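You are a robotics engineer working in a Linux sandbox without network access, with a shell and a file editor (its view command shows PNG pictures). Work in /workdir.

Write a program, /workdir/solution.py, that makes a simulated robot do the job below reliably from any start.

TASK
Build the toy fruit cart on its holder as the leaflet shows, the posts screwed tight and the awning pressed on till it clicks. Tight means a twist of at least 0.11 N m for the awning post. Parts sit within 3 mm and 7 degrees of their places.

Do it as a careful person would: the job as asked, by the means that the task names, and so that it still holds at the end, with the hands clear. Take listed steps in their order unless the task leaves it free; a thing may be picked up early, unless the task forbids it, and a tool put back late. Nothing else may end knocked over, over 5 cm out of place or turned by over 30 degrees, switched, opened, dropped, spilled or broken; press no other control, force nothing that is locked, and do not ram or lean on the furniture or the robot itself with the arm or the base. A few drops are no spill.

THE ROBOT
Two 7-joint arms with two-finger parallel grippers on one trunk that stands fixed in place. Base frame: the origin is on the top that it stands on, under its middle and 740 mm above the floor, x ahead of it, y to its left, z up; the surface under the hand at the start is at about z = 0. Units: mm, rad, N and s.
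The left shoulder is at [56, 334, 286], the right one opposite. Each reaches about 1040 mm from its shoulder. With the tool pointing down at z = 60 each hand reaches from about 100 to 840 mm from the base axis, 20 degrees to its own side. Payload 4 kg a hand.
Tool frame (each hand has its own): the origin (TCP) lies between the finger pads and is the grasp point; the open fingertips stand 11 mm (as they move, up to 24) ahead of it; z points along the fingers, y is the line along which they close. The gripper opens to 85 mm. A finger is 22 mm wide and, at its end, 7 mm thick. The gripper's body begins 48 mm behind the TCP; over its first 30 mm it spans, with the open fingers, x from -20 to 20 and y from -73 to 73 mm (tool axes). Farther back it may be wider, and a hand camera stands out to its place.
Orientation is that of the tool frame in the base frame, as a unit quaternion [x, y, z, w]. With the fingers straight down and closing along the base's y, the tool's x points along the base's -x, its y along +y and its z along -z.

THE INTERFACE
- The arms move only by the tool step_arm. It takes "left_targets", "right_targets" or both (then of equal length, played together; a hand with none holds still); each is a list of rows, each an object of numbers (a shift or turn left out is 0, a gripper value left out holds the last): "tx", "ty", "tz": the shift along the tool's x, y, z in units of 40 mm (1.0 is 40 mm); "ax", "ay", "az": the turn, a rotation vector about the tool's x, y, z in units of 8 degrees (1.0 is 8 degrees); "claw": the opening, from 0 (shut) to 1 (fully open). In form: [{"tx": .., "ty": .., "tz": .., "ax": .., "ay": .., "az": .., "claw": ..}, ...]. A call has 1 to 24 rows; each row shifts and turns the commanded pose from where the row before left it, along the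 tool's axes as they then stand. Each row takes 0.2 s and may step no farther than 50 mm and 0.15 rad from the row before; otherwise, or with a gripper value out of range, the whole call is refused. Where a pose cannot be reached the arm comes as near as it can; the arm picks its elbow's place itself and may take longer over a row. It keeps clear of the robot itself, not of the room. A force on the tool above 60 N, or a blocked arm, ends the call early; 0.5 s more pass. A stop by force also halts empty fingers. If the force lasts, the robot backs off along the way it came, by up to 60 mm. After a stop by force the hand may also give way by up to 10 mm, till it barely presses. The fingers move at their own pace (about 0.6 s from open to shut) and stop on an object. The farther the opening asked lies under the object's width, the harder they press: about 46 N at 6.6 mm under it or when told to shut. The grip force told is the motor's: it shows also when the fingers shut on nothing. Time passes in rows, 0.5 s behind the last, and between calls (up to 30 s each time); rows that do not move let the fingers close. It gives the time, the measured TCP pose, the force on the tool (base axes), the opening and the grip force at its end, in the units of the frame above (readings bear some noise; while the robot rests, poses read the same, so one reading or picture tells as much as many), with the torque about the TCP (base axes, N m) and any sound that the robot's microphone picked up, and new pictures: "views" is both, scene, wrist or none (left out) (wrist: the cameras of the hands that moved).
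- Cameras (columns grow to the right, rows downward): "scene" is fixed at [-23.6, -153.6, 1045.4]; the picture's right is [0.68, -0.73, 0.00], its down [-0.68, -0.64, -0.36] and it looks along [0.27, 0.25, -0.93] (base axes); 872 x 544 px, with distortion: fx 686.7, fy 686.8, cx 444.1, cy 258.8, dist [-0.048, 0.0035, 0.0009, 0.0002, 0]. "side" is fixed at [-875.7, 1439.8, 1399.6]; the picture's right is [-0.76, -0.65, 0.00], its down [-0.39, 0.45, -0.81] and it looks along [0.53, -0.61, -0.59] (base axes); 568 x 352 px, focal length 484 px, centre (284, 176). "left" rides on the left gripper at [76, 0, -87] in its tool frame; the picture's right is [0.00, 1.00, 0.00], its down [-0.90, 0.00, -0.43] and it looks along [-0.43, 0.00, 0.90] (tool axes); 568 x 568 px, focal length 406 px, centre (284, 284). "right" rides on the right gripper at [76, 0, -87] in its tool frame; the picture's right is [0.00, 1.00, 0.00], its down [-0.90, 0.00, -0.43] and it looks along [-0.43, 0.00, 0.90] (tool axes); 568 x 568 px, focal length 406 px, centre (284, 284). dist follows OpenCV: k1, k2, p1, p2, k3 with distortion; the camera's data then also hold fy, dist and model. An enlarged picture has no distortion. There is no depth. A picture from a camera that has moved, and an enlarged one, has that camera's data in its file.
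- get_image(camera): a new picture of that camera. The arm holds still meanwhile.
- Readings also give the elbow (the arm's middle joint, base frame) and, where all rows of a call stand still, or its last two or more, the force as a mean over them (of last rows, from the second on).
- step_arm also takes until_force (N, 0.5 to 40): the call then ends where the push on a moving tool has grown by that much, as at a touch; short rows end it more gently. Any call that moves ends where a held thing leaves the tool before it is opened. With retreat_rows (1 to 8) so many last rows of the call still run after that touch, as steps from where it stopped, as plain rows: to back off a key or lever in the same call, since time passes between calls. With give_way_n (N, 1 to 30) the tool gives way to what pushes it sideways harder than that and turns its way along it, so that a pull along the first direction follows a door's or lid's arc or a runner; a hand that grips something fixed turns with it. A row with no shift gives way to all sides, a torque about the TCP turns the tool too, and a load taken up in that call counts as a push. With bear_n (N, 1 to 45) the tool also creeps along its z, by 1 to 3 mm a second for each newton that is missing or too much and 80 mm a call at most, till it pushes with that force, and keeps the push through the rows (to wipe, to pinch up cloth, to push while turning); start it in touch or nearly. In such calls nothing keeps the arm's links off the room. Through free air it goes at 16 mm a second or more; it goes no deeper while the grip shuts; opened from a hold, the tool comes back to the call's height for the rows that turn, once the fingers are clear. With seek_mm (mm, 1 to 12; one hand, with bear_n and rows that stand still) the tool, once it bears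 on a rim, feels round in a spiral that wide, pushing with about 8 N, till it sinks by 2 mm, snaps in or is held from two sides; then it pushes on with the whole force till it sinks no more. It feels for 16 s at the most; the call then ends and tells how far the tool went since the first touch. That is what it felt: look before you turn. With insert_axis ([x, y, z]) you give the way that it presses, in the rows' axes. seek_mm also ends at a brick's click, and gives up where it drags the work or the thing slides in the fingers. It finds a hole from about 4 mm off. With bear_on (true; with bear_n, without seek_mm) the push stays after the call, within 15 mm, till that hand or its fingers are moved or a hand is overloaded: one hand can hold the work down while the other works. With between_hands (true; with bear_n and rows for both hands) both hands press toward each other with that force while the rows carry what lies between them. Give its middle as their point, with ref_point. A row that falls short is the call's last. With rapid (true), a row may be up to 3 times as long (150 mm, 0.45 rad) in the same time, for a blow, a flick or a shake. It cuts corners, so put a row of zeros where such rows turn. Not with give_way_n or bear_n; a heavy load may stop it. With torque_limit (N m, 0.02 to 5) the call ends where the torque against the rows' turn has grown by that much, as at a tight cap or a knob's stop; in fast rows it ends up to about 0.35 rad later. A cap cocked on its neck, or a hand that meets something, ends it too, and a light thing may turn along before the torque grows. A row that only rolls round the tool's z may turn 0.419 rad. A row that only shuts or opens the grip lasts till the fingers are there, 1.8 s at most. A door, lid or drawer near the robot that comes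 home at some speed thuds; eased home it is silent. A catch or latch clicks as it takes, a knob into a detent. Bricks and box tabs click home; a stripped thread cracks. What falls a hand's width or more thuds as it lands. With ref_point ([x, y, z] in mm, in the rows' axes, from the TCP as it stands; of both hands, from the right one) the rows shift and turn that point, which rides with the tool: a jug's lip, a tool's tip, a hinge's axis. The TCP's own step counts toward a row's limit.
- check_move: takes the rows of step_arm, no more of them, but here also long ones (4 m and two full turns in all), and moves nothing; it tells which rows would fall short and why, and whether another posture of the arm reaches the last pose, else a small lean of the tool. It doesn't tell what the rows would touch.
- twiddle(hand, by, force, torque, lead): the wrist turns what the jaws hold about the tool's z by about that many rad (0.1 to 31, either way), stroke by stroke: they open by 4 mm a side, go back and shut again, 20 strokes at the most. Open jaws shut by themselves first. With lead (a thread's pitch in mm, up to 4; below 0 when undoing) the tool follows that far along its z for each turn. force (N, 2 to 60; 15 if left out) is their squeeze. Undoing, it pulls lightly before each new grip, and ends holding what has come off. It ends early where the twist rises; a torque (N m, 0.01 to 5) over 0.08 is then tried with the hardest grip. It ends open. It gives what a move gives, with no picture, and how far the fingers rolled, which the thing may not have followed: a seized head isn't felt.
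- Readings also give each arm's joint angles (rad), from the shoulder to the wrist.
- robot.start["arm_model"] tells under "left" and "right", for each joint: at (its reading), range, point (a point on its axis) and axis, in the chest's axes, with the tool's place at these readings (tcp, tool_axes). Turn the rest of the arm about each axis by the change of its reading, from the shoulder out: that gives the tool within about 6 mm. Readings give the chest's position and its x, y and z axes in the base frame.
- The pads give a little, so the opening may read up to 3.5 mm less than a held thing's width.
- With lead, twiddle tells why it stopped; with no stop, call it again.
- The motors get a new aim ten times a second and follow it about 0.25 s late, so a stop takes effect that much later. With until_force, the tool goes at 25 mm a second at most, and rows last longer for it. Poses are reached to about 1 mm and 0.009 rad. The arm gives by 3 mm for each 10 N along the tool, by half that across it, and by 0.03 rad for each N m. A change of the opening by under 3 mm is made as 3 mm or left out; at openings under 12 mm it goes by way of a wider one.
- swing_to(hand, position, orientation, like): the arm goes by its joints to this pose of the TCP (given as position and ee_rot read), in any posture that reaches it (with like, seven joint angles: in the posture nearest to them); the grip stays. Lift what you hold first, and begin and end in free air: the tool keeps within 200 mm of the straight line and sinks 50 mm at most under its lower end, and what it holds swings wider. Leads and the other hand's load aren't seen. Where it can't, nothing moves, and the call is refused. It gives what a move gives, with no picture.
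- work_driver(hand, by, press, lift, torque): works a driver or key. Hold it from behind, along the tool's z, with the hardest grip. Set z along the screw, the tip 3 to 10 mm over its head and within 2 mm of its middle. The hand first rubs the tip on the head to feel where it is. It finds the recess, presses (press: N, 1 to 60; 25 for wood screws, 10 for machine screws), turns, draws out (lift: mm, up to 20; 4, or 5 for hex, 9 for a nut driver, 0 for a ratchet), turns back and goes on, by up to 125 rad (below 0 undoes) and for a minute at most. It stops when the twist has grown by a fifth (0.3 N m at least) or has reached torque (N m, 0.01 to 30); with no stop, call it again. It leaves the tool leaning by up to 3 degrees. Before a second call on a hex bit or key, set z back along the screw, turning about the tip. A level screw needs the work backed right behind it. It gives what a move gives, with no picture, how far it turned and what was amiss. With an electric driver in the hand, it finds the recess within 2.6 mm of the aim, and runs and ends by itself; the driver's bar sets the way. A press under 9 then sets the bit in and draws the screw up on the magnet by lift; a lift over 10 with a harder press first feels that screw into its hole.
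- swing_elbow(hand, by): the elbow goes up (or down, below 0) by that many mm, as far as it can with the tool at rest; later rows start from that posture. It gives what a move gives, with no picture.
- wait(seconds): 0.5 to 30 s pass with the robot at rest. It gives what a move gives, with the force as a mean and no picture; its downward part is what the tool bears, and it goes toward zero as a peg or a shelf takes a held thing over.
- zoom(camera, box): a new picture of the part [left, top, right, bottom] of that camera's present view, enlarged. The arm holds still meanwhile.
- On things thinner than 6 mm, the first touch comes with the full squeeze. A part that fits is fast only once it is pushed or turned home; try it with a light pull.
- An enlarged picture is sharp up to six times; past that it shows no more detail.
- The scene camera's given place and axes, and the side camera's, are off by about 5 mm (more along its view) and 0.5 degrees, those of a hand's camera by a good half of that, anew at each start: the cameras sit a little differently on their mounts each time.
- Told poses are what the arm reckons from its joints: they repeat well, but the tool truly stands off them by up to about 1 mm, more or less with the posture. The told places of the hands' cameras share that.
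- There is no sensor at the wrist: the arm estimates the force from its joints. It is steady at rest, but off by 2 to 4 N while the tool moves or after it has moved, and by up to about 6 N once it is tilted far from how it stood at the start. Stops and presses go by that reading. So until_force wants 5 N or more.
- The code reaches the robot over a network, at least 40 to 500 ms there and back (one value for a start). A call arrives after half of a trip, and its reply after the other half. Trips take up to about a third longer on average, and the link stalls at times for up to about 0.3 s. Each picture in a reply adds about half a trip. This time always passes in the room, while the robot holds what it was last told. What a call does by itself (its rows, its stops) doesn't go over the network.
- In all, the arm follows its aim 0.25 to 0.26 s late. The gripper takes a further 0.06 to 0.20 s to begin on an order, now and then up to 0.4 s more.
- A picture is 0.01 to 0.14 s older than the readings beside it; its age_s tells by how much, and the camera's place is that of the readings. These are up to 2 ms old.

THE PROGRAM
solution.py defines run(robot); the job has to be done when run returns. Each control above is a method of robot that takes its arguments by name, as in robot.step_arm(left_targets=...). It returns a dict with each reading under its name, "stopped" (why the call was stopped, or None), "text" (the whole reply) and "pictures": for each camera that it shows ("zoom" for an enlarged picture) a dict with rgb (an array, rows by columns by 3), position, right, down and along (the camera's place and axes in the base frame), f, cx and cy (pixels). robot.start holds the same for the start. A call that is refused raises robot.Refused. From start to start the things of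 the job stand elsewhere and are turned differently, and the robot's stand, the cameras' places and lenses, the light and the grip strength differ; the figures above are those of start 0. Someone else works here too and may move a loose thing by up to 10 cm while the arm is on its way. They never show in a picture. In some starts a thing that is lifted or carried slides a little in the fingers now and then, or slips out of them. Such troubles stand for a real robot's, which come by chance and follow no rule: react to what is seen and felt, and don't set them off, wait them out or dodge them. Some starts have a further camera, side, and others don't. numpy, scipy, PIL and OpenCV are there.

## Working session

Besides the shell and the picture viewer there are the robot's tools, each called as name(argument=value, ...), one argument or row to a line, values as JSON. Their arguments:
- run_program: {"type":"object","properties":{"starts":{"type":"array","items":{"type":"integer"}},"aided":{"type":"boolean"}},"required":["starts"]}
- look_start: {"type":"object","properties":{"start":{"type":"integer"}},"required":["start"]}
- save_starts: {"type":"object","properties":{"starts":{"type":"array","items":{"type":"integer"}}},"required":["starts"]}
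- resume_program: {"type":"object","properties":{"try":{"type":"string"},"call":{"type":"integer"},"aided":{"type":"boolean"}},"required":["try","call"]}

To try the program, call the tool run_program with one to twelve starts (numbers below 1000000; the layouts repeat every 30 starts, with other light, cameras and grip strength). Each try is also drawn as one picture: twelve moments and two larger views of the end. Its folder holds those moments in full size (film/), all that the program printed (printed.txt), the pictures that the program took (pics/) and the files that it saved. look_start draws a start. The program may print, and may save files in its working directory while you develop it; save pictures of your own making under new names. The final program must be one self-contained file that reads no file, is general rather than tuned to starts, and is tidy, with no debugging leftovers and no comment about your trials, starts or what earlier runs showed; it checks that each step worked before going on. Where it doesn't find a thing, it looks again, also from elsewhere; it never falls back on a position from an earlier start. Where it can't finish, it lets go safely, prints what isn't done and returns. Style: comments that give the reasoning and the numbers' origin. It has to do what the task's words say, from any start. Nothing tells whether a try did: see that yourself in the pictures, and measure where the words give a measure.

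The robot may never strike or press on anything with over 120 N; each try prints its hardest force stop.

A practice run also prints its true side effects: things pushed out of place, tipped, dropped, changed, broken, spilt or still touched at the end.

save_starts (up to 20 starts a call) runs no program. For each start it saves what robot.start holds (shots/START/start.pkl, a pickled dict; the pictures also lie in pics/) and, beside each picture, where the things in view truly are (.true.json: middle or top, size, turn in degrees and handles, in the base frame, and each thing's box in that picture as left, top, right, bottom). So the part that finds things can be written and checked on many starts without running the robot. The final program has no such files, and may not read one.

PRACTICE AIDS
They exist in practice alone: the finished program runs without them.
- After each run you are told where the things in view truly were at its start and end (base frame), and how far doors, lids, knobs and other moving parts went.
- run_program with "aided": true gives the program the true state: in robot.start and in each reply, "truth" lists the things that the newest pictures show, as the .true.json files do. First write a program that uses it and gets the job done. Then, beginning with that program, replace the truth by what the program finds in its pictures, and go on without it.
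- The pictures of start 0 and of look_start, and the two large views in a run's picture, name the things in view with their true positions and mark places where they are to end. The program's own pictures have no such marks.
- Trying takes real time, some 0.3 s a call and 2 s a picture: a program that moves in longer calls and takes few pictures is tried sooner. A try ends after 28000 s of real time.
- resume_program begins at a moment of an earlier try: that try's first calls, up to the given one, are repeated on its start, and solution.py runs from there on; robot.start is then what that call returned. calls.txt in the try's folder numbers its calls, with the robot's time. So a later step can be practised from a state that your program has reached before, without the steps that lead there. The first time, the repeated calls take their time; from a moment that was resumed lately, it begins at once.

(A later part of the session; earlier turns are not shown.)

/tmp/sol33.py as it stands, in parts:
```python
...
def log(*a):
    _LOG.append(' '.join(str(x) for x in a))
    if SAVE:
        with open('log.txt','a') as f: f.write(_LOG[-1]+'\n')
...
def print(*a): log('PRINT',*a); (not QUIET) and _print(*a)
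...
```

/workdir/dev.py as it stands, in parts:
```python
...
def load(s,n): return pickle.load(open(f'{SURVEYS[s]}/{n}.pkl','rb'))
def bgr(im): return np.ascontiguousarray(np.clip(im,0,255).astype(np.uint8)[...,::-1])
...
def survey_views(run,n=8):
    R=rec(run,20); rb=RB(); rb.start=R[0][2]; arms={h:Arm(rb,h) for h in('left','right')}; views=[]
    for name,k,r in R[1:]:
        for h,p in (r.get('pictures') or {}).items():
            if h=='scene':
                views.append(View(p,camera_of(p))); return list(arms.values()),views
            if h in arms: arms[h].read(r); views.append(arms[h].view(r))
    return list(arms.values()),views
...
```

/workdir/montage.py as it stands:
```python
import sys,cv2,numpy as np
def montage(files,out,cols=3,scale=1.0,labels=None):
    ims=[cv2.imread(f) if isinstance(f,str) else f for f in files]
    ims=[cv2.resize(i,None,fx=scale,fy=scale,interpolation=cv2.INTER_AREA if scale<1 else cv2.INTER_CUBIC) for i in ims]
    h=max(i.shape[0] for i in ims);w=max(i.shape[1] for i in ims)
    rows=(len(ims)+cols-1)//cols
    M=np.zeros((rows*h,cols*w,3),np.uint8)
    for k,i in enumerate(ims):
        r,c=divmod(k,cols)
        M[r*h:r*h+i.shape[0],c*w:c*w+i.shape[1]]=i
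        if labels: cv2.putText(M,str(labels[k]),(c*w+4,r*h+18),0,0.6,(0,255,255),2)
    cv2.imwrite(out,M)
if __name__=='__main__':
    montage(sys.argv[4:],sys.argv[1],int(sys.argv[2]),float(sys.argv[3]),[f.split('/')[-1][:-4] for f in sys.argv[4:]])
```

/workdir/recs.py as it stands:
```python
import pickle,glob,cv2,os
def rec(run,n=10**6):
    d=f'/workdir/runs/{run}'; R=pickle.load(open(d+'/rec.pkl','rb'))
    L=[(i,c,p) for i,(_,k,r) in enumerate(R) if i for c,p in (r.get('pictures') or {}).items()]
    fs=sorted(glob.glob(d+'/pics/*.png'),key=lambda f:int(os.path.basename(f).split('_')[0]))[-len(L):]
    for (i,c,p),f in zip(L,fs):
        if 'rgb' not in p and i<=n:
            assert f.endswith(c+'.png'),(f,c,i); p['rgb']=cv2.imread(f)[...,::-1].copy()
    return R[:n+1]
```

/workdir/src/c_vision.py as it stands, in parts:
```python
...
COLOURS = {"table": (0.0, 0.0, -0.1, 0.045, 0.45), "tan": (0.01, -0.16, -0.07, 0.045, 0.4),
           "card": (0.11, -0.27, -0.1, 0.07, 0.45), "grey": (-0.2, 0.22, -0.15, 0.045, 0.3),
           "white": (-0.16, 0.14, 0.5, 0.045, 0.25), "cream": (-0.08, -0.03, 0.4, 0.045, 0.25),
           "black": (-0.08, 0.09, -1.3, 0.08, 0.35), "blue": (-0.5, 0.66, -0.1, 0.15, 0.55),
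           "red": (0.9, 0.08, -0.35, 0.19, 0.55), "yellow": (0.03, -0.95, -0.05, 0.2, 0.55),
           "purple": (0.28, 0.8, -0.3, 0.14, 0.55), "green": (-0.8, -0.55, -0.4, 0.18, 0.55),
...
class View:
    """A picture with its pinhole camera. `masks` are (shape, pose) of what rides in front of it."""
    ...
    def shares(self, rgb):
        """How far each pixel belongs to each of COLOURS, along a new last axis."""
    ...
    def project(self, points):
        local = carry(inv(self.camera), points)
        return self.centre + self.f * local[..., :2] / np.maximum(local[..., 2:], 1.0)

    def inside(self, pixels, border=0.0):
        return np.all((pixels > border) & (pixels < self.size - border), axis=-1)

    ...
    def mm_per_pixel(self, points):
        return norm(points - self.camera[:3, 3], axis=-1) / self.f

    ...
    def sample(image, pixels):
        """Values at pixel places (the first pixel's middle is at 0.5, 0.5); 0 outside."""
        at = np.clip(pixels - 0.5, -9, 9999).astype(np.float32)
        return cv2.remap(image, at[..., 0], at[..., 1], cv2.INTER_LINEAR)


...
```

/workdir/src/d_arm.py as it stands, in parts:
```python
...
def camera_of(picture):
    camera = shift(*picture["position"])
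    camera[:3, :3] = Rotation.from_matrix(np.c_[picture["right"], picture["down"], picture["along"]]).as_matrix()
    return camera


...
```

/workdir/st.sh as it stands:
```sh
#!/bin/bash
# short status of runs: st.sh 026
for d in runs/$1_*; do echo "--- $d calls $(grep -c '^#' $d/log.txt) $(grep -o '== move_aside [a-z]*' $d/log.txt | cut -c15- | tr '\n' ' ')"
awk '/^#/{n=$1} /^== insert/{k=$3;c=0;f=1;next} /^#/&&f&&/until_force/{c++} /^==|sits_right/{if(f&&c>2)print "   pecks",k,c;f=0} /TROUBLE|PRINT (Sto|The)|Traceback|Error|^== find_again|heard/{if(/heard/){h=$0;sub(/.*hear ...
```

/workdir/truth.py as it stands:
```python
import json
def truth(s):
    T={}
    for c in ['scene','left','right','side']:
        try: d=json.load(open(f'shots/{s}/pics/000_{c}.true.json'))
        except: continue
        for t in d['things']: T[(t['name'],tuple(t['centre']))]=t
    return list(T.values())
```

run_program(
  starts=[53,54,55,56,58,59,49,45],
)

```text
start 53: the program ran to its end; ended at 931 s after 255 calls; force stops 0; side effects: none; picture: runs/034_start53/film.png
truly, at the start (base frame, mm): cart chassis middle [169.0, 221.0, 21.0], turned 83.0 degrees; wheel set middle [475.0, 286.0, 25.0], turned 171.0 degrees; wheel set middle [298.0, 230.0, 25.0], turned -51.0 degrees; pull handle middle [176.0, 52.0, 8.0], turned -20.0 degrees; cart deck middle [465.0, 10.0, 5.0], turned -92.0 degrees; purple fruit punnet middle [525.0, -369.0, 15.0], turned 8.0 degrees; orange fruit punnet middle [378.0, -128.0, 15.0], turned 169.0 degrees; green fruit punnet middle [140.0, -222.0, 15.0], turned -59.0 degrees; fruit sign middle [451.0, 170.0, 25.0], turned -78.0 degrees; awning post middle [323.0, -218.0, 55.0], turned -124.0 degrees; awning post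 middle [388.0, -385.0, 55.0], turned -69.0 degrees; striped awning middle [510.0, -208.0, 18.0], turned -95.0 degrees; leaflet middle [612.0, 133.0, 133.0], turned -89.0 degrees; sign rest middle [451.0, 170.0, 7.0], turned -78.0 degrees; wheel rest middle [348.0, 333.0, 15.0], turned -93.0 degrees
truly, at the end (base frame, mm): cart chassis middle [345.0, 30.0, 37.0], turned -90.0 degrees; wheel set middle [346.0, -21.0, 30.0], turned 90.0 degrees; wheel set middle [346.0, 80.0, 30.0], turned 89.0 degrees; pull handle middle [346.0, 143.0, 28.0], turned -92.0 degrees; cart deck middle [345.0, 30.0, 42.0], turned -90.0 degrees; purple fruit punnet middle [344.0, 74.0, 57.0], turned 90.0 degrees; orange fruit punnet middle [345.0, 31.0, 57.0], turned -90.0 degrees; green fruit punnet middle [346.0, -14.0, 57.0], turned 90.0 degrees; fruit sign middle [451.0, 170.0, 25.0], turned -78.0 degrees; awning post middle [344.0, 110.0, 97.0], turned 146.0 degrees; awning post middle [345.0, -50.0, 97.0], turned -157.0 degrees; striped awning middle [510.0, -208.0, 18.0], turned -95.0 degrees; sign rest middle [451.0, 170.0, 7.0], turned -78.0 degrees; wheel rest middle [348.0, 333.0, 15.0], turned -93.0 degrees; leaflet middle [612.0, 133.0, 133.0], turned -89.0 degrees
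EXC RuntimeError('dev stop, thrice the same')

start 54: the program ran to its end; ended at 252 s after 58 calls; force stops 0; side effects: none; picture: runs/034_start54/film.png
truly, at the start (base frame, mm): cart chassis middle [239.0, 340.0, 21.0], turned -89.0 degrees; wheel set middle [221.0, 159.0, 25.0], turned 96.0 degrees; wheel set middle [347.0, 434.0, 25.0], turned 118.0 degrees; pull handle middle [246.0, -34.0, 8.0], turned -110.0 degrees; cart deck middle [443.0, 0.0, 5.0], turned -102.0 degrees; purple fruit punnet middle [280.0, -243.0, 15.0], turned -23.0 degrees; orange fruit punnet middle [588.0, -356.0, 15.0], turned -38.0 degrees; green fruit punnet middle [344.0, -158.0, 15.0], turned -135.0 degrees; fruit sign middle [388.0, 208.0, 25.0], turned -91.0 degrees; awning post middle [406.0, -181.0, 55.0], turned -75.0 degrees; awning post middle [336.0, -387.0, 55.0], turned -79.0 degrees; striped awning middle [582.0, -202.0, 18.0], turned -80.0 degrees; leaflet middle [619.0, 170.0, 133.0], turned -90.0 degrees; sign rest middle [388.0, 208.0, 7.0], turned -91.0 degrees; wheel rest middle [425.0, 330.0, 15.0], turned -90.0 degrees
truly, at the end (base frame, mm): cart chassis middle [239.0, 340.0, 21.0], turned -89.0 degrees; wheel set middle [221.0, 159.0, 25.0], turned 96.0 degrees; wheel set middle [347.0, 434.0, 25.0], turned 118.0 degrees; pull handle middle [246.0, -34.0, 8.0], turned -110.0 degrees; cart deck middle [443.0, 0.0, 5.0], turned -102.0 degrees; purple fruit punnet middle [280.0, -243.0, 15.0], turned -23.0 degrees; orange fruit punnet middle [588.0, -356.0, 15.0], turned -38.0 degrees; green fruit punnet middle [344.0, -158.0, 15.0], turned -135.0 degrees; fruit sign middle [388.0, 208.0, 25.0], turned -91.0 degrees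; awning post middle [406.0, -181.0, 55.0], turned -75.0 degrees; awning post middle [336.0, -387.0, 55.0], turned -79.0 degrees; striped awning middle [582.0, -202.0, 18.0], turned -80.0 degrees

start 55: the program ran to its end; ended at 949 s after 278 calls; force stops 0; side effects: none; picture: runs/034_start55/film.png
truly, at the start (base frame, mm): cart chassis middle [205.0, 377.0, 21.0], turned -83.0 degrees; wheel set middle [392.0, 374.0, 25.0], turned 95.0 degrees; wheel set middle [176.0, 18.0, 25.0], turned -101.0 degrees; pull handle middle [20.0, 135.0, 8.0], turned 108.0 degrees; cart deck middle [390.0, -2.0, 5.0], turned -100.0 degrees; purple fruit punnet middle [281.0, -194.0, 15.0], turned 145.0 degrees; orange fruit punnet middle [207.0, -136.0, 15.0], turned -131.0 degrees; green fruit punnet middle [280.0, -275.0, 15.0], turned 10.0 degrees; fruit sign middle [347.0, 153.0, 25.0], turned -109.0 degrees; awning post middle [356.0, -247.0, 55.0], turned -70.0 degrees; awning post middle [361.0, -369.0, 55.0], turned -90.0 degrees; striped awning middle [474.0, -287.0, 18.0], turned -100.0 degrees; wheel rest middle [401.0, 311.0, 15.0], turned -79.0 degrees; leaflet middle [562.0, 119.0, 133.0], turned -91.0 degrees; sign rest middle [347.0, 153.0, 7.0], turned -109.0 degrees; taped carton middle [600.0, 470.0, 55.0], turned -88.0 degrees
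truly, at the end (base frame, mm): cart chassis middle [295.0, -20.0, 37.0], turned -89.0 degrees; wheel set middle [297.0, -70.0, 30.0], turned 91.0 degrees; wheel set middle [296.0, 30.0, 30.0], turned 91.0 degrees; pull handle middle [295.0, 93.0, 28.0], turned -91.0 degrees; cart deck middle [295.0, -20.0, 42.0], turned -89.0 degrees; purple fruit punnet middle [294.0, 24.0, 57.0], turned -89.0 degrees; orange fruit punnet middle [295.0, -20.0, 57.0], turned 91.0 degrees; green fruit punnet middle [296.0, -63.0, 57.0], turned 91.0 degrees; fruit sign middle [296.0, -20.0, 170.0], turned -89.0 degrees; awning post middle [294.0, 60.0, 97.0], turned -163.0 degrees; awning post middle [296.0, -100.0, 97.0], turned -170.0 degrees; striped awning middle [295.0, -20.0, 145.0], turned 91.0 degrees

start 56: the program ran to its end; ended at 988 s after 295 calls; force stops 0; side effects: none; picture: runs/034_start56/film.png
truly, at the start (base frame, mm): cart chassis middle [144.0, 69.0, 21.0], turned 117.0 degrees; wheel set middle [245.0, 297.0, 25.0], turned -117.0 degrees; wheel set middle [221.0, -43.0, 25.0], turned 180.0 degrees; pull handle middle [247.0, -149.0, 8.0], turned 97.0 degrees; cart deck middle [448.0, -119.0, 5.0], turned -101.0 degrees; purple fruit punnet middle [340.0, -238.0, 15.0], turned -37.0 degrees; orange fruit punnet middle [259.0, -263.0, 15.0], turned -84.0 degrees; green fruit punnet middle [317.0, -473.0, 15.0], turned -13.0 degrees; fruit sign middle [413.0, 98.0, 25.0], turned -68.0 degrees; awning post middle [528.0, -288.0, 55.0], turned -89.0 degrees; awning post middle [413.0, -502.0, 55.0], turned -125.0 degrees; striped awning middle [629.0, -343.0, 18.0], turned 75.0 degrees; leaflet middle [614.0, 46.0, 133.0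], turned -91.0 degrees; sign rest middle [413.0, 98.0, 7.0], turned -68.0 degrees; wheel rest middle [425.0, 230.0, 15.0], turned -90.0 degrees
truly, at the end (base frame, mm): cart chassis middle [345.0, -70.0, 37.0], turned -89.0 degrees; wheel set middle [346.0, -120.0, 30.0], turned 90.0 degrees; wheel set middle [345.0, -20.0, 30.0], turned 90.0 degrees; pull handle middle [343.0, 43.0, 28.0], turned -90.0 degrees; cart deck middle [345.0, -70.0, 42.0], turned 91.0 degrees; purple fruit punnet middle [345.0, -25.0, 57.0], turned 91.0 degrees; orange fruit punnet middle [344.0, -70.0, 57.0], turned -89.0 degrees; green fruit punnet middle [346.0, -113.0, 57.0], turned -89.0 degrees; fruit sign middle [345.0, -70.0, 170.0], turned -90.0 degrees; awning post middle [346.0, -150.0, 97.0], turned 11.0 degrees; awning post middle [344.0, 10.0, 97.0], turned -29.0 degrees; striped awning middle [345.0, -70.0, 145.0], turned -89.0 degrees

start 58: the program ran to its end; ended at 1046 s after 317 calls; force stops 0; side effects: none; picture: runs/034_start58/film.png
truly, at the start (base frame, mm): cart chassis middle [315.0, 220.0, 21.0], turned -86.0 degrees; wheel set middle [414.0, 328.0, 25.0], turned 39.0 degrees; wheel set middle [371.0, 44.0, 27.0], turned -75.0 degrees; pull handle middle [191.0, 159.0, 8.0], turned -145.0 degrees; cart deck middle [439.0, -134.0, 5.0], turned -99.0 degrees; purple fruit punnet middle [645.0, -207.0, 15.0], turned 14.0 degrees; orange fruit punnet middle [263.0, -10.0, 15.0], turned 90.0 degrees; green fruit punnet middle [299.0, -359.0, 15.0], turned 79.0 degrees; fruit sign middle [462.0, 51.0, 25.0], turned -105.0 degrees; awning post middle [331.0, -267.0, 55.0], turned -68.0 degrees; awning post middle [481.0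, -473.0, 55.0], turned -86.0 degrees; striped awning middle [500.0, -340.0, 18.0], turned -90.0 degrees; wheel rest middle [428.0, 220.0, 15.0], turned -73.0 degrees; leaflet middle [619.0, 70.0, 133.0], turned -90.0 degrees; sign rest middle [462.0, 51.0, 7.0], turned -105.0 degrees; taped carton middle [650.0, 420.0, 55.0], turned -88.0 degrees
truly, at the end (base frame, mm): cart chassis middle [345.0, -70.0, 37.0], turned -90.0 degrees; wheel set middle [345.0, -120.0, 30.0], turned 90.0 degrees; wheel set middle [344.0, -20.0, 30.0], turned 91.0 degrees; pull handle middle [346.0, 43.0, 28.0], turned -92.0 degrees; cart deck middle [344.0, -71.0, 42.0], turned 90.0 degrees; purple fruit punnet middle [344.0, -27.0, 57.0], turned 90.0 degrees; orange fruit punnet middle [344.0, -70.0, 57.0], turned -90.0 degrees; green fruit punnet middle [345.0, -114.0, 57.0], turned 89.0 degrees; fruit sign middle [345.0, -70.0, 170.0], turned -91.0 degrees; awning post middle [344.0, -150.0, 97.0], turned -173.0 degrees; awning post middle [345.0, 10.0, 97.0], turned 11.0 degrees; striped awning middle [345.0, -70.0, 145.0], turned 90.0 degrees

start 59: the program ran to its end; ended at 906 s after 285 calls; force stops 0; side effects: none; picture: runs/034_start59/film.png
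truly, at the start (base frame, mm): cart chassis middle [224.0, 400.0, 21.0], turned 178.0 degrees; wheel set middle [486.0, 467.0, 25.0], turned 77.0 degrees; wheel set middle [342.0, 137.0, 27.0], turned -167.0 degrees; pull handle middle [220.0, 123.0, 8.0], turned 3.0 degrees; cart deck middle [431.0, 28.0, 5.0], turned -91.0 degrees; purple fruit punnet middle [332.0, -243.0, 15.0], turned 112.0 degrees; orange fruit punnet middle [413.0, -413.0, 15.0], turned -105.0 degrees; green fruit punnet middle [255.0, -100.0, 15.0], turned -59.0 degrees; fruit sign middle [450.0, 174.0, 25.0], turned -84.0 degrees; awning post middle [418.0, -270.0, 55.0], turned -115.0 degrees; awning post middle [387.0, -326.0, 55.0], turned -87.0 degrees; striped awning middle [519.0, -161.0, 18.0], turned -178.0 degrees; leaflet middle [619.0, 170.0, 133.0], turned -90.0 degrees; sign rest middle [450.0, 174.0, 7.0], turned -84.0 degrees; wheel rest middle [425.0, 330.0, 15.0], turned -90.0 degrees
truly, at the end (base frame, mm): cart chassis middle [345.0, 31.0, 37.0], turned -90.0 degrees; wheel set middle [346.0, 80.0, 30.0], turned -90.0 degrees; wheel set middle [346.0, -19.0, 30.0], turned -89.0 degrees; pull handle middle [343.0, 144.0, 28.0], turned -89.0 degrees; cart deck middle [346.0, 31.0, 42.0], turned 90.0 degrees; green fruit punnet middle [346.0, -13.0, 57.0], turned -89.0 degrees; fruit sign middle [345.0, 31.0, 170.0], turned -90.0 degrees; awning post middle [346.0, -49.0, 97.0], turned 11.0 degrees; striped awning middle [345.0, 31.0, 145.0], turned 90.0 degrees

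start 49: the program ran to its end; ended at 950 s after 305 calls; force stops 0; side effects: none; picture: runs/034_start49/film.png
truly, at the start (base frame, mm): cart chassis middle [239.0, 291.0, 21.0], turned 72.0 degrees; wheel set middle [432.0, 268.0, 25.0], turned -14.0 degrees; wheel set middle [376.0, 12.0, 27.0], turned 82.0 degrees; pull handle middle [105.0, 37.0, 8.0], turned -129.0 degrees; cart deck middle [465.0, -90.0, 5.0], turned -92.0 degrees; purple fruit punnet middle [225.0, -307.0, 15.0], turned -141.0 degrees; orange fruit punnet middle [207.0, -28.0, 15.0], turned 108.0 degrees; green fruit punnet middle [515.0, -422.0, 15.0], turned -17.0 degrees; fruit sign middle [372.0, 165.0, 25.0], turned -113.0 degrees; awning post middle [444.0, -370.0, 55.0], turned -90.0 degrees; awning post middle [349.0, -398.0, 55.0], turned -53.0 degrees; striped awning middle [437.0, -258.0, 18.0], turned -173.0 degrees; leaflet middle [612.0, 47.0, 133.0], turned -90.0 degrees; wheel rest middle [467.0, 202.0, 15.0], turned -91.0 degrees; sign rest middle [372.0, 165.0, 7.0], turned -113.0 degrees; taped carton middle [650.0, 420.0, 55.0], turned -88.0 degrees
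truly, at the end (base frame, mm): cart chassis middle [345.0, -70.0, 37.0], turned -90.0 degrees; wheel set middle [346.0, -120.0, 30.0], turned -90.0 degrees; wheel set middle [346.0, -20.0, 30.0], turned -90.0 degrees; pull handle middle [346.0, 43.0, 28.0], turned -92.0 degrees; cart deck middle [345.0, -70.0, 42.0], turned 90.0 degrees; purple fruit punnet middle [346.0, -26.0, 57.0], turned -90.0 degrees; orange fruit punnet middle [346.0, -70.0, 57.0], turned 90.0 degrees; green fruit punnet middle [345.0, -114.0, 57.0], turned -90.0 degrees; fruit sign middle [345.0, -70.0, 170.0], turned -90.0 degrees; awning post middle [345.0, 10.0, 97.0], turned 6.0 degrees; awning post middle [345.0, -150.0, 97.0], turned -154.0 degrees; striped awning middle [345.0, -70.0, 145.0], turned -90.0 degrees

start 45: the program ran to its end; ended at 636 s after 209 calls; force stops 0; side effects: none; picture: runs/034_start45/film.png
truly, at the start (base frame, mm): cart chassis middle [225.0, 331.0, 21.0], turned -153.0 degrees; wheel set middle [441.0, 412.0, 25.0], turned 59.0 degrees; wheel set middle [309.0, 191.0, 25.0], turned -75.0 degrees; pull handle middle [167.0, 20.0, 8.0], turned 79.0 degrees; cart deck middle [424.0, -91.0, 5.0], turned -88.0 degrees; purple fruit punnet middle [325.0, -284.0, 15.0], turned 107.0 degrees; orange fruit punnet middle [124.0, -105.0, 15.0], turned 38.0 degrees; green fruit punnet middle [250.0, -24.0, 15.0], turned -57.0 degrees; fruit sign middle [447.0, 202.0, 25.0], turned -93.0 degrees; awning post middle [415.0, -282.0, 55.0], turned -113.0 degrees; awning post middle [407.0, -342.0, 55.0], turned -68.0 degrees; striped awning middle [577.0, -294.0, 18.0], turned 150.0 degrees; leaflet middle [613.0, 171.0, 133.0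], turned -90.0 degrees; sign rest middle [447.0, 202.0, 7.0], turned -93.0 degrees; wheel rest middle [415.0, 335.0, 15.0], turned -90.0 degrees
truly, at the end (base frame, mm): cart chassis middle [345.0, 30.0, 37.0], turned -90.0 degrees; wheel set middle [347.0, -20.0, 30.0], turned 90.0 degrees; wheel set middle [344.0, 79.0, 30.0], turned 90.0 degrees; pull handle middle [343.0, 143.0, 28.0], turned -88.0 degrees; cart deck middle [345.0, 30.0, 42.0], turned 90.0 degrees; purple fruit punnet middle [325.0, -284.0, 15.0], turned 107.0 degrees; orange fruit punnet middle [124.0, -105.0, 15.0], turned 38.0 degrees; green fruit punnet middle [250.0, -24.0, 15.0], turned -57.0 degrees; fruit sign middle [447.0, 202.0, 25.0], turned -93.0 degrees; awning post middle [415.0, -282.0, 55.0], turned -113.0 degrees; awning post middle [407.0, -342.0, 55.0], turned -68.0 degrees; striped awning middle [577.0, -294.0, 18.0], turned 150.0 degrees
EXC RuntimeError('dev stop')
```

```bash
cd /workdir && ./st.sh 034 12; grep -h "^stock" runs/034_start54/log.txt | cut -c1-900 | head -2
```

```text
--- runs/034_start45 calls 209 wheels wheels deck 
   #38 !! TROUBLE the wheels slipped out of the fingers
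   #38 == find_again wheels[269.7 210.0 45.4 y135.1 t0.3]
   #146 !! TROUBLE the fingers closed to 51.6 mm on the deck
   #156 !! TROUBLE the deck slipped out of the fingers
   #156 == find_again deck[346.1 30.7 77.2 y-89.7 t0.2]
   #162 == find_again chassis[346.3 30.2 17.0 y-90.1 t0.3]
   #209 !! TROUBLE the chassis cannot be found
   #209 Traceback (most recent call last):
   #209 Traceback (most recent call last):
   #209     if 'cannot be found' in str(e): raise RuntimeError('dev stop')
   #209 RuntimeError: dev stop
--- runs/034_start49 calls 305 wheels 
   #129 !! TROUBLE the deck or its place does not show as it should
   pecks purple 3
   pecks orange 3
   #282 heard: snap 30
   #303 PRINT The cart is built.
--- runs/034_start53 calls 255 purple awning awning awning 
   #243 !! TROUBLE there is no way to take the awning
   #243 == find_again awning[508.5 -205.0 0.0 y85.1 t0.0]
   #249 !! TROUBLE there is no way to take the awning
   #249 == find_again awning[509.7 -207.8 0.3 y84.7 t0.6]
   #255 !! TROUBLE there is no way to take the awning
   #255 Traceback (most recent call last):
   #255 Traceback (most recent call last):
   #255     if _TR[-3:]==[str(e)]*3 and 'slipped' not in str(e): raise RuntimeError('dev stop, thrice the same')
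   #255 RuntimeError: dev stop, thrice the same
--- runs/034_start54 calls 58 
   #56 PRINT Stopped, as not found: orange. Not fitted: chassis, wheels, wheels, handle, deck, post, post, purple, or
--- runs/034_start55 calls 278 
   #254 heard: snap 38
   #275 PRINT The cart is built.
--- runs/034_start56 calls 295 
   #53 == find_again wheels[221.4 -47.3 24.9 y0.3 t0.0]
   #231 heard: thud 
   #231 !! TROUBLE the green slipped out of the fingers
   #231 == find_again green[353.2 -389.8 175.4 y147.9 t0.5]
   #271 heard: snap 30
   #292 PRINT The cart is built.
--- runs/034_start58 calls 317 wheels purple orange 
   pecks orange 9
   #294 heard: snap 30
   #315 PRINT The cart is built.
--- runs/034_start59 calls 285 wheels 
   #125 !! TROUBLE the deck or its place does not show as it should
   #261 heard: snap 38
   #282 PRINT The cart is built.
stock [ -60. -560.] [730. 670.] leaflet[621.8 174.5 -0.0 y-89.7 t0.0] awning[587.5 -200.0 0.0 y100.0 t0.0] chassis[235.6 339.5 -0.0 y91.0 t0.0] wheels[222.4 155.6 24.9 y95.7 t0.0] wheels[348.4 431.4 24.9 y117.7 t0.0] post[333.3 -384.5 0.0 y-15.4 t0.0] post[403.7 -177.6 0.0 y2.9 t0.0] handle[232.7 -67.5 0.0 y-109.7 t0.0] purple[282.2 -247.4 0.0 y157.0 t0.0] green[341.1 -154.1 0.0 y44.5 t0.0] deck[441.9 -1.6 0.0 y78.0 t0.0] holder[342.4 28.8 0.0 y90.1 t0.0] sign[392.1 208.5 4.0 y89.6 t0.0] carton[646.6 533.3 0.0 y92.2 t0.0] wheel rest[425.1 333.2 0.0 y90.0 t0.0] sign rest[388.2 210.8 -0.0 y89.3 t0.0] missing ['orange']
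stock [ -60. -560.] [730. 670.] leaflet[621.8 174.5 -0.0 y-89.7 t0.0] awning[587.5 -200.0 0.0 y100.0 t0.0] chassis[235.6 339.5 -0.0 y91.0 t0.0] wheels[222.4 155.6 24.9 y95.7 t0.0] wheels[348.4 431.4 24.9 y117.7 t0.0] post[333.3 -384.5 0.0 y-15.4 t0.0] post[403.7 -177.6 0.0 y2.9 t0.0] handle[232.7 -67.5 0.0 y-109.7 t0.0] purple[282.2 -247.4 0.0 y157.0 t0.0] green[341.1 -154.1 0.0 y44.5 t0.0] deck[441.9 -1.6 0.0 y78.0 t0.0] holder[342.4 28.8 0.0 y90.1 t0.0] sign[392.1 208.5 4.0 y89.6 t0.0] carton[646.6 533.3 0.0 y92.2 t0.0] wheel rest[425.1 333.2 0.0 y90.0 t0.0] sign rest[388.2 210.8 -0.0 y89.3 t0.0] missing ['orange']
```

```bash
cd /workdir && cat s2.py | head -30; cat > o1.py <<'E'
from dev import *
run=sys.argv[1]; P=np.array(eval(sys.argv[2]),float); col=sys.argv[3]
arms,views=survey_views(run); ims=[]
for v in views:
    q=v.project(P)
    if v.inside(q,8):
        a=(q-30).clip(0).astype(int); im=bgr(v.rgb)[a[1]:a[1]+60,a[0]:a[0]+60]; ims.append(cv2.resize(im,(300,300),interpolation=cv2.INTER_NEAREST))
        px=v.project(P+np.array([(a,b,0) for a in range(-14,15,2) for b in range(-14,15,2)]))
        rgb=View.sample(v.rgb,px[None].astype(np.float32))[0]; rel=rgb/v.table; r,g,b=np.log(rel+0.05).T; l=np.log(rel.mean(1)+0.01); sh=v.shares(rgb).mean(0)
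        print(v.table,f"{v.mm_per_pixel(P):.2f}",np.percentile(r-g,[25,50,75]),np.percentile(b-g,[25,50,75]),np.percentile(l,[25,50,75]),' '.join(f"{c}:{x:.2f}" for c,x in zip(COLOURS,sh) if x>0.05))
cv2.imwrite('v/a.png',np.hstack(ims))
E
python3 o1.py 034_start54 "(588,-356,26)" orange
```

```text
from dev import *
import dev; dev.DEBUG=bool(os.environ.get("D"))
L=latest()
for s in (map(int,sys.argv[1:]) if sys.argv[1:] else sorted(L)):
    t0=time.time(); arms,views=survey_views(L[s])
    W=World(arms); W.find_table(views); miss=W.take_stock(views); T=tthings(s)
    txt=''
    for t in W.things:
        tt=[P for n,P in T if n==t.name]
        if tt:
            e=min([(norm(P[:2,3]-t.pose[:2,3]),(heading(t.pose)-heading(P)+45)%90-45 if t.name!='post' else 0) for P in tt])
            if e[0]>8 or abs(e[1])>3 or t.name=="leaflet": txt+=f' {t.name} e{e[0]:.0f}/{e[1]:.0f}'
        elif t.name!='holder': txt+=f' {t.name}@{t.pose[:2,3].round()}{heading(t.pose):.0f}'
    print(s,W.low,W.high,'absent',[n for n in INVENTORY if not W.named(n)],'missing',miss,txt,f'{time.time()-t0:.0f}s')
[125.61 101.92  82.58] 2.11 [0.29 0.32 0.38] [-0.55 -0.46 -0.36] [-0.32 -0.13  0.03] card:0.15 yellow:0.07 orange:0.73
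[228.61 189.16 155.03] 1.48 [-0.03  0.08  0.17] [-0.47 -0.43 -0.37] [-0.21 -0.1   0.  ] card:0.47 yellow:0.21 orange:0.25
[234.44 193.44 157.93] 1.38 [0.02 0.12 0.19] [-0.46 -0.42 -0.33] [-0.35 -0.17 -0.07] tan:0.05 card:0.50 yellow:0.14 orange:0.27
[206.75 172.44 143.15] 1.20 [0.16 0.23 0.32] [-0.52 -0.44 -0.34] [-0.46 -0.24 -0.06] card:0.37 orange:0.58
[132.83 108.86  88.19] 1.79 [0.17 0.3  0.32] [-0.49 -0.42 -0.23] [-0.47 -0.31 -0.09] table:0.11 tan:0.07 card:0.19 orange:0.62
```

View /workdir/v/a.png

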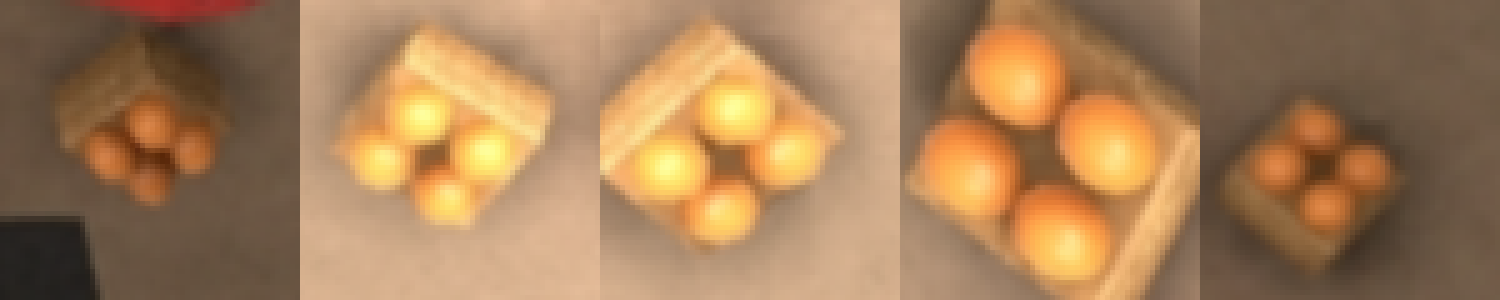

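```bash
cd /workdir && cat > ex.py <<'E'
from dev import *
rows=[]
for d in sorted(glob.glob('shots/*'),key=lambda d:int(d.split('/')[1])):
    st=pickle.load(open(d+'/start.pkl','rb'))
    for c in('left','right','scene'):
        p=st['pictures'][c]; v=View(p,camera_of(p)); rows.append((int(d.split('/')[1]),c,*v.table))
for c in('left','right','scene'):
    T=np.array([r[2:] for r in rows if r[1]==c]); print(c,'R',np.sort(T[:,0]).round()[[0,1,2,len(T)//4,len(T)//2,-len(T)//4,-4,-3,-2,-1]],'r/g',np.percentile(T[:,0]/T[:,1],[0,5,50,95,100]),'b/g',np.percentile(T[:,2]/T[:,1],[0,5,50,95,100]))
print([(r[0],r[1],round(r[2])) for r in rows if r[2]>185 or r[2]<95])
for run in sorted(glob.glob('runs/03[34]*')):
    a,V=survey_views(run.split('/')[1]); print(run[5:],[round(float(v.table[0])) for v in V],[round(float((v.rgb[...,0]>250).mean()),2) for v in V if (v.rgb[...,0]>250).mean()>0.1])
E
python3 ex.py | head -40
```

```text
left R [ 83.  92.  94. 107. 112. 122. 129. 130. 132. 135.] r/g [1.12 1.14 1.2  1.26 1.27] b/g [0.76 0.77 0.81 0.84 0.85]
right R [102. 111. 114. 125. 133. 144. 148. 151. 157. 158.] r/g [1.15 1.18 1.23 1.26 1.3 ] b/g [0.73 0.77 0.79 0.82 0.83]
scene R [ 96. 102. 102. 113. 124. 131. 135. 136. 137. 148.] r/g [1.1  1.15 1.2  1.23 1.24] b/g [0.79 0.79 0.81 0.85 0.85]
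[(2, 'left', 92), (6, 'left', 83), (13, 'left', 94)]
033_start12 [115, 134, 128, 127, 127, 153, 153, 132, 105] []
033_start14 [155, 159, 175, 162, 143, 158, 143, 136, 127] []
033_start15 [137, 149, 143, 143, 128, 136, 127, 120, 121] []
033_start16 [137, 165, 141, 152, 145, 137, 158, 142, 124] []
033_start17 [112, 135, 127, 123, 138, 135, 153, 156, 115] []
033_start19 [134, 157, 152, 140, 134, 137, 157, 135, 136] []
033_start21 [122, 127, 130, 121, 147, 144, 164, 151, 126] []
033_start22 [120, 140, 137, 131, 129, 126, 135, 125, 132] []
034_start45 [148, 140, 155, 141, 128, 143, 140, 129, 138] []
034_start49 [128, 146, 149, 148, 124, 134, 147, 128, 133] []
034_start53 [117, 116, 126, 113, 145, 145, 140, 151, 138] []
034_start54 [117, 134, 142, 126, 229, 234, 219, 207, 133] [0.35, 0.38, 0.22, 0.13]
034_start55 [104, 119, 134, 129, 110, 115, 121, 108, 134] []
034_start56 [134, 153, 151, 137, 142, 127, 139, 136, 127] []
034_start58 [139, 155, 158, 134, 166, 155, 166, 158, 122] []
034_start59 [116, 123, 125, 122, 137, 121, 137, 122, 122] []
```

save_starts(
  starts=[54,100,101,102,103,104,105,106,107,108,109,110,111,112,113,114,115,116,117,118],
)

```text
shots/54: start.pkl, pics/000_scene.true.json, pics/000_right.true.json, pics/000_left.true.json, pics/000_side.true.json
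shots/100: start.pkl, pics/000_scene.true.json, pics/000_right.true.json, pics/000_left.true.json, pics/000_side.true.json
shots/101: start.pkl, pics/000_scene.true.json, pics/000_right.true.json, pics/000_left.true.json, pics/000_side.true.json
shots/102: start.pkl, pics/000_scene.true.json, pics/000_right.true.json, pics/000_left.true.json, pics/000_side.true.json
shots/103: start.pkl, pics/000_scene.true.json, pics/000_right.true.json, pics/000_left.true.json, pics/000_side.true.json
shots/104: start.pkl, pics/000_scene.true.json, pics/000_right.true.json, pics/000_left.true.json, pics/000_side.true.json
shots/105: start.pkl, pics/000_scene.true.json, pics/000_right.true.json, pics/000_left.true.json, pics/000_side.true.json
shots/106: start.pkl, pics/000_scene.true.json, pics/000_right.true.json, pics/000_left.true.json, pics/000_side.true.json
shots/107: start.pkl, pics/000_scene.true.json, pics/000_right.true.json, pics/000_left.true.json, pics/000_side.true.json
shots/108: start.pkl, pics/000_scene.true.json, pics/000_right.true.json, pics/000_left.true.json, pics/000_side.true.json
shots/109: start.pkl, pics/000_scene.true.json, pics/000_right.true.json, pics/000_left.true.json, pics/000_side.true.json
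shots/110: start.pkl, pics/000_scene.true.json, pics/000_right.true.json, pics/000_left.true.json, pics/000_side.true.json
shots/111: start.pkl, pics/000_scene.true.json, pics/000_right.true.json, pics/000_left.true.json, pics/000_side.true.json
shots/112: start.pkl, pics/000_scene.true.json, pics/000_right.true.json, pics/000_left.true.json, pics/000_side.true.json
shots/113: start.pkl, pics/000_scene.true.json, pics/000_right.true.json, pics/000_left.true.json, pics/000_side.true.json
shots/114: start.pkl, pics/000_scene.true.json, pics/000_right.true.json, pics/000_left.true.json, pics/000_side.true.json
shots/115: start.pkl, pics/000_scene.true.json, pics/000_right.true.json, pics/000_left.true.json, pics/000_side.true.json
shots/116: start.pkl, pics/000_scene.true.json, pics/000_right.true.json, pics/000_left.true.json, pics/000_side.true.json
shots/117: start.pkl, pics/000_scene.true.json, pics/000_right.true.json, pics/000_left.true.json, pics/000_side.true.json
shots/118: start.pkl, pics/000_scene.true.json, pics/000_right.true.json, pics/000_left.true.json, pics/000_side.true.json
```

```bash
cd /workdir && python3 - <<'E'
from dev import *
a,V=survey_views('034_start54')
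montage([bgr(v.rgb) for v in (V[1],V[2],V[3],V[4],V[5],V[7])],'v/a.png',3,0.7,list('123457'))
E
```

```text
(no output)
```

View /workdir/v/a.png

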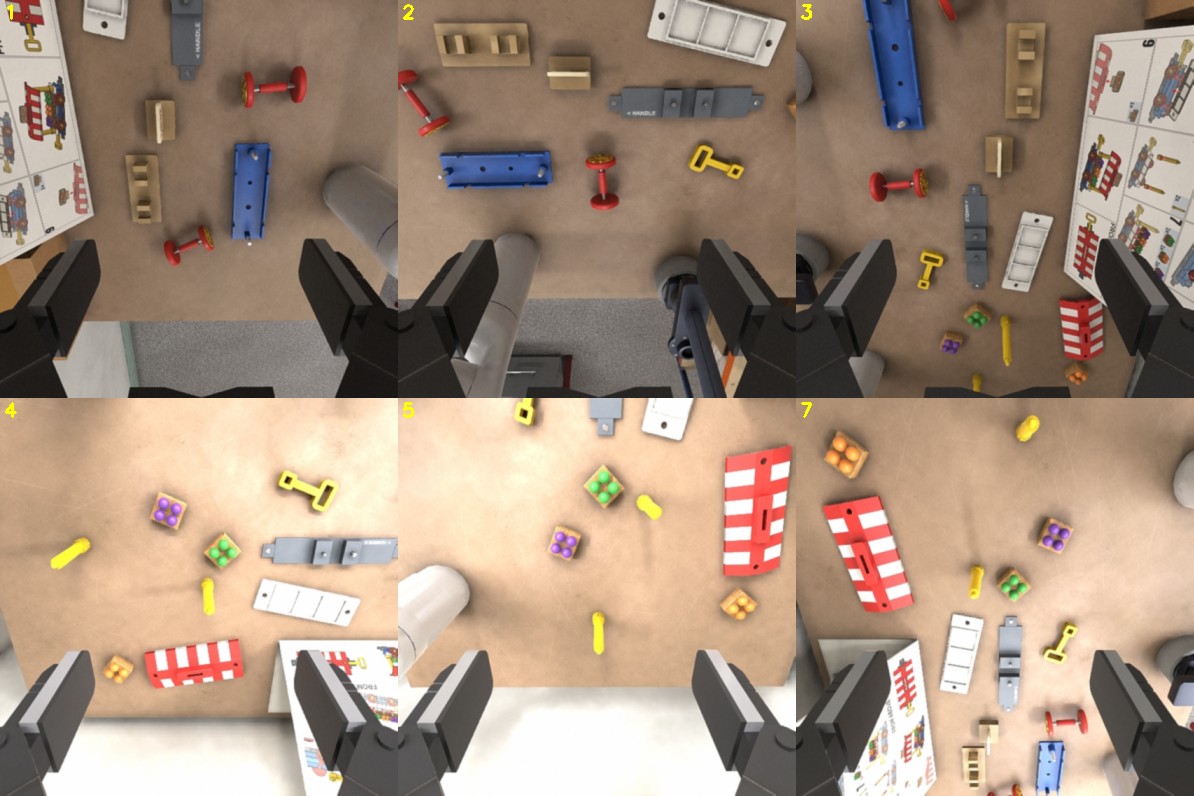

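```bash
cd /workdir && python3 - <<'E'
from dev import *
for d in sorted(glob.glob('shots/*'),key=lambda d:int(d.split('/')[1])):
    s=int(d.split('/')[1])
    if s<30 and s!=24: continue
    st=pickle.load(open(d+'/start.pkl','rb'))
    print(s,[(round(float(View(p,camera_of(p)).table[0])),round(float(p['rgb'].mean()))) for p in (st['pictures'][c] for c in('left','right','scene'))],end=' | ' if s%2 else '\n')
ims=[bgr(pickle.load(open(f'shots/{s}/start.pkl','rb'))['pictures'][c]['rgb']) for s in (24,54) for c in('left','right')]
montage(ims,'v/a.png',4,0.5,['24l','24r','54l','54r'])
E
```

```text
24 [(111, 106), (138, 121), (103, 104)]
54 [(126, 115), (210, 179), (132, 123)]
100 [(103, 100), (136, 118), (124, 119)]
101 [(100, 99), (118, 106), (117, 113)] | 102 [(122, 115), (113, 96), (119, 121)]
103 [(103, 124), (135, 124), (130, 125)] | 104 [(101, 98), (120, 108), (141, 136)]
105 [(114, 107), (123, 116), (121, 120)] | 106 [(122, 113), (107, 99), (134, 130)]
107 [(105, 101), (124, 111), (107, 106)] | 108 [(108, 122), (118, 104), (121, 113)]
109 [(126, 113), (118, 111), (142, 130)] | 110 [(128, 113), (134, 116), (122, 116)]
111 [(121, 111), (118, 102), (111, 107)] | 112 [(117, 110), (103, 95), (115, 112)]
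113 [(124, 116), (131, 116), (127, 124)] | 114 [(118, 100), (135, 118), (129, 125)]
115 [(111, 109), (112, 108), (114, 110)] | 116 [(110, 122), (133, 112), (108, 108)]
117 [(107, 112), (142, 119), (123, 125)] | 118 [(111, 105), (123, 114), (117, 113)]
```

View /workdir/v/a.png

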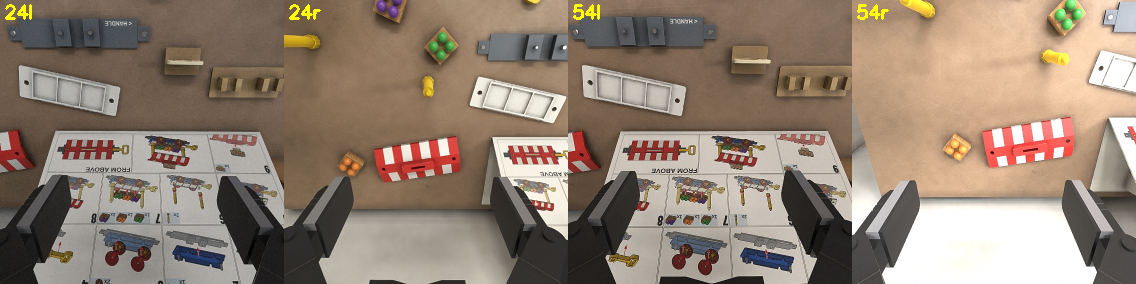

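save_starts(
  starts=[120,121,122,123,124,125,126,127,128,129,130,131,132,133,134,135,136,137,138,139],
)

```text
shots/120: start.pkl, pics/000_scene.true.json, pics/000_right.true.json, pics/000_left.true.json, pics/000_side.true.json
shots/121: start.pkl, pics/000_scene.true.json, pics/000_right.true.json, pics/000_left.true.json, pics/000_side.true.json
shots/122: start.pkl, pics/000_scene.true.json, pics/000_right.true.json, pics/000_left.true.json, pics/000_side.true.json
shots/123: start.pkl, pics/000_scene.true.json, pics/000_right.true.json, pics/000_left.true.json, pics/000_side.true.json
shots/124: start.pkl, pics/000_scene.true.json, pics/000_right.true.json, pics/000_left.true.json, pics/000_side.true.json
shots/125: start.pkl, pics/000_scene.true.json, pics/000_right.true.json, pics/000_left.true.json, pics/000_side.true.json
shots/126: start.pkl, pics/000_scene.true.json, pics/000_right.true.json, pics/000_left.true.json, pics/000_side.true.json
shots/127: start.pkl, pics/000_scene.true.json, pics/000_right.true.json, pics/000_left.true.json, pics/000_side.true.json
shots/128: start.pkl, pics/000_scene.true.json, pics/000_right.true.json, pics/000_left.true.json, pics/000_side.true.json
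shots/129: start.pkl, pics/000_scene.true.json, pics/000_right.true.json, pics/000_left.true.json, pics/000_side.true.json
shots/130: start.pkl, pics/000_scene.true.json, pics/000_right.true.json, pics/000_left.true.json, pics/000_side.true.json
shots/131: start.pkl, pics/000_scene.true.json, pics/000_right.true.json, pics/000_left.true.json, pics/000_side.true.json
shots/132: start.pkl, pics/000_scene.true.json, pics/000_right.true.json, pics/000_left.true.json, pics/000_side.true.json
shots/133: start.pkl, pics/000_scene.true.json, pics/000_right.true.json, pics/000_left.true.json, pics/000_side.true.json
shots/134: start.pkl, pics/000_scene.true.json, pics/000_right.true.json, pics/000_left.true.json, pics/000_side.true.json
shots/135: start.pkl, pics/000_scene.true.json, pics/000_right.true.json, pics/000_left.true.json, pics/000_side.true.json
shots/136: start.pkl, pics/000_scene.true.json, pics/000_right.true.json, pics/000_left.true.json, pics/000_side.true.json
shots/137: start.pkl, pics/000_scene.true.json, pics/000_right.true.json, pics/000_left.true.json, pics/000_side.true.json
shots/138: start.pkl, pics/000_scene.true.json, pics/000_right.true.json, pics/000_left.true.json, pics/000_side.true.json
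shots/139: start.pkl, pics/000_scene.true.json, pics/000_right.true.json, pics/000_left.true.json, pics/000_side.true.json
```

save_starts(
  starts=[140,141,142,143,144,145,146,147,148,149,150,151,152,153,154,155,156,157,158,159],
)

```text
shots/140: start.pkl, pics/000_scene.true.json, pics/000_right.true.json, pics/000_left.true.json, pics/000_side.true.json
shots/141: start.pkl, pics/000_scene.true.json, pics/000_right.true.json, pics/000_left.true.json, pics/000_side.true.json
shots/142: start.pkl, pics/000_scene.true.json, pics/000_right.true.json, pics/000_left.true.json, pics/000_side.true.json
shots/143: start.pkl, pics/000_scene.true.json, pics/000_right.true.json, pics/000_left.true.json, pics/000_side.true.json
shots/144: start.pkl, pics/000_scene.true.json, pics/000_right.true.json, pics/000_left.true.json, pics/000_side.true.json
shots/145: start.pkl, pics/000_scene.true.json, pics/000_right.true.json, pics/000_left.true.json, pics/000_side.true.json
shots/146: start.pkl, pics/000_scene.true.json, pics/000_right.true.json, pics/000_left.true.json, pics/000_side.true.json
shots/147: start.pkl, pics/000_scene.true.json, pics/000_right.true.json, pics/000_left.true.json, pics/000_side.true.json
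shots/148: start.pkl, pics/000_scene.true.json, pics/000_right.true.json, pics/000_left.true.json, pics/000_side.true.json
shots/149: start.pkl, pics/000_scene.true.json, pics/000_right.true.json, pics/000_left.true.json, pics/000_side.true.json
shots/150: start.pkl, pics/000_scene.true.json, pics/000_right.true.json, pics/000_left.true.json, pics/000_side.true.json
shots/151: start.pkl, pics/000_scene.true.json, pics/000_right.true.json, pics/000_left.true.json, pics/000_side.true.json
shots/152: start.pkl, pics/000_scene.true.json, pics/000_right.true.json, pics/000_left.true.json, pics/000_side.true.json
shots/153: start.pkl, pics/000_scene.true.json, pics/000_right.true.json, pics/000_left.true.json, pics/000_side.true.json
shots/154: start.pkl, pics/000_scene.true.json, pics/000_right.true.json, pics/000_left.true.json, pics/000_side.true.json
shots/155: start.pkl, pics/000_scene.true.json, pics/000_right.true.json, pics/000_left.true.json, pics/000_side.true.json
shots/156: start.pkl, pics/000_scene.true.json, pics/000_right.true.json, pics/000_left.true.json, pics/000_side.true.json
shots/157: start.pkl, pics/000_scene.true.json, pics/000_right.true.json, pics/000_left.true.json, pics/000_side.true.json
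shots/158: start.pkl, pics/000_scene.true.json, pics/000_right.true.json, pics/000_left.true.json, pics/000_side.true.json
shots/159: start.pkl, pics/000_scene.true.json, pics/000_right.true.json, pics/000_left.true.json, pics/000_side.true.json
```

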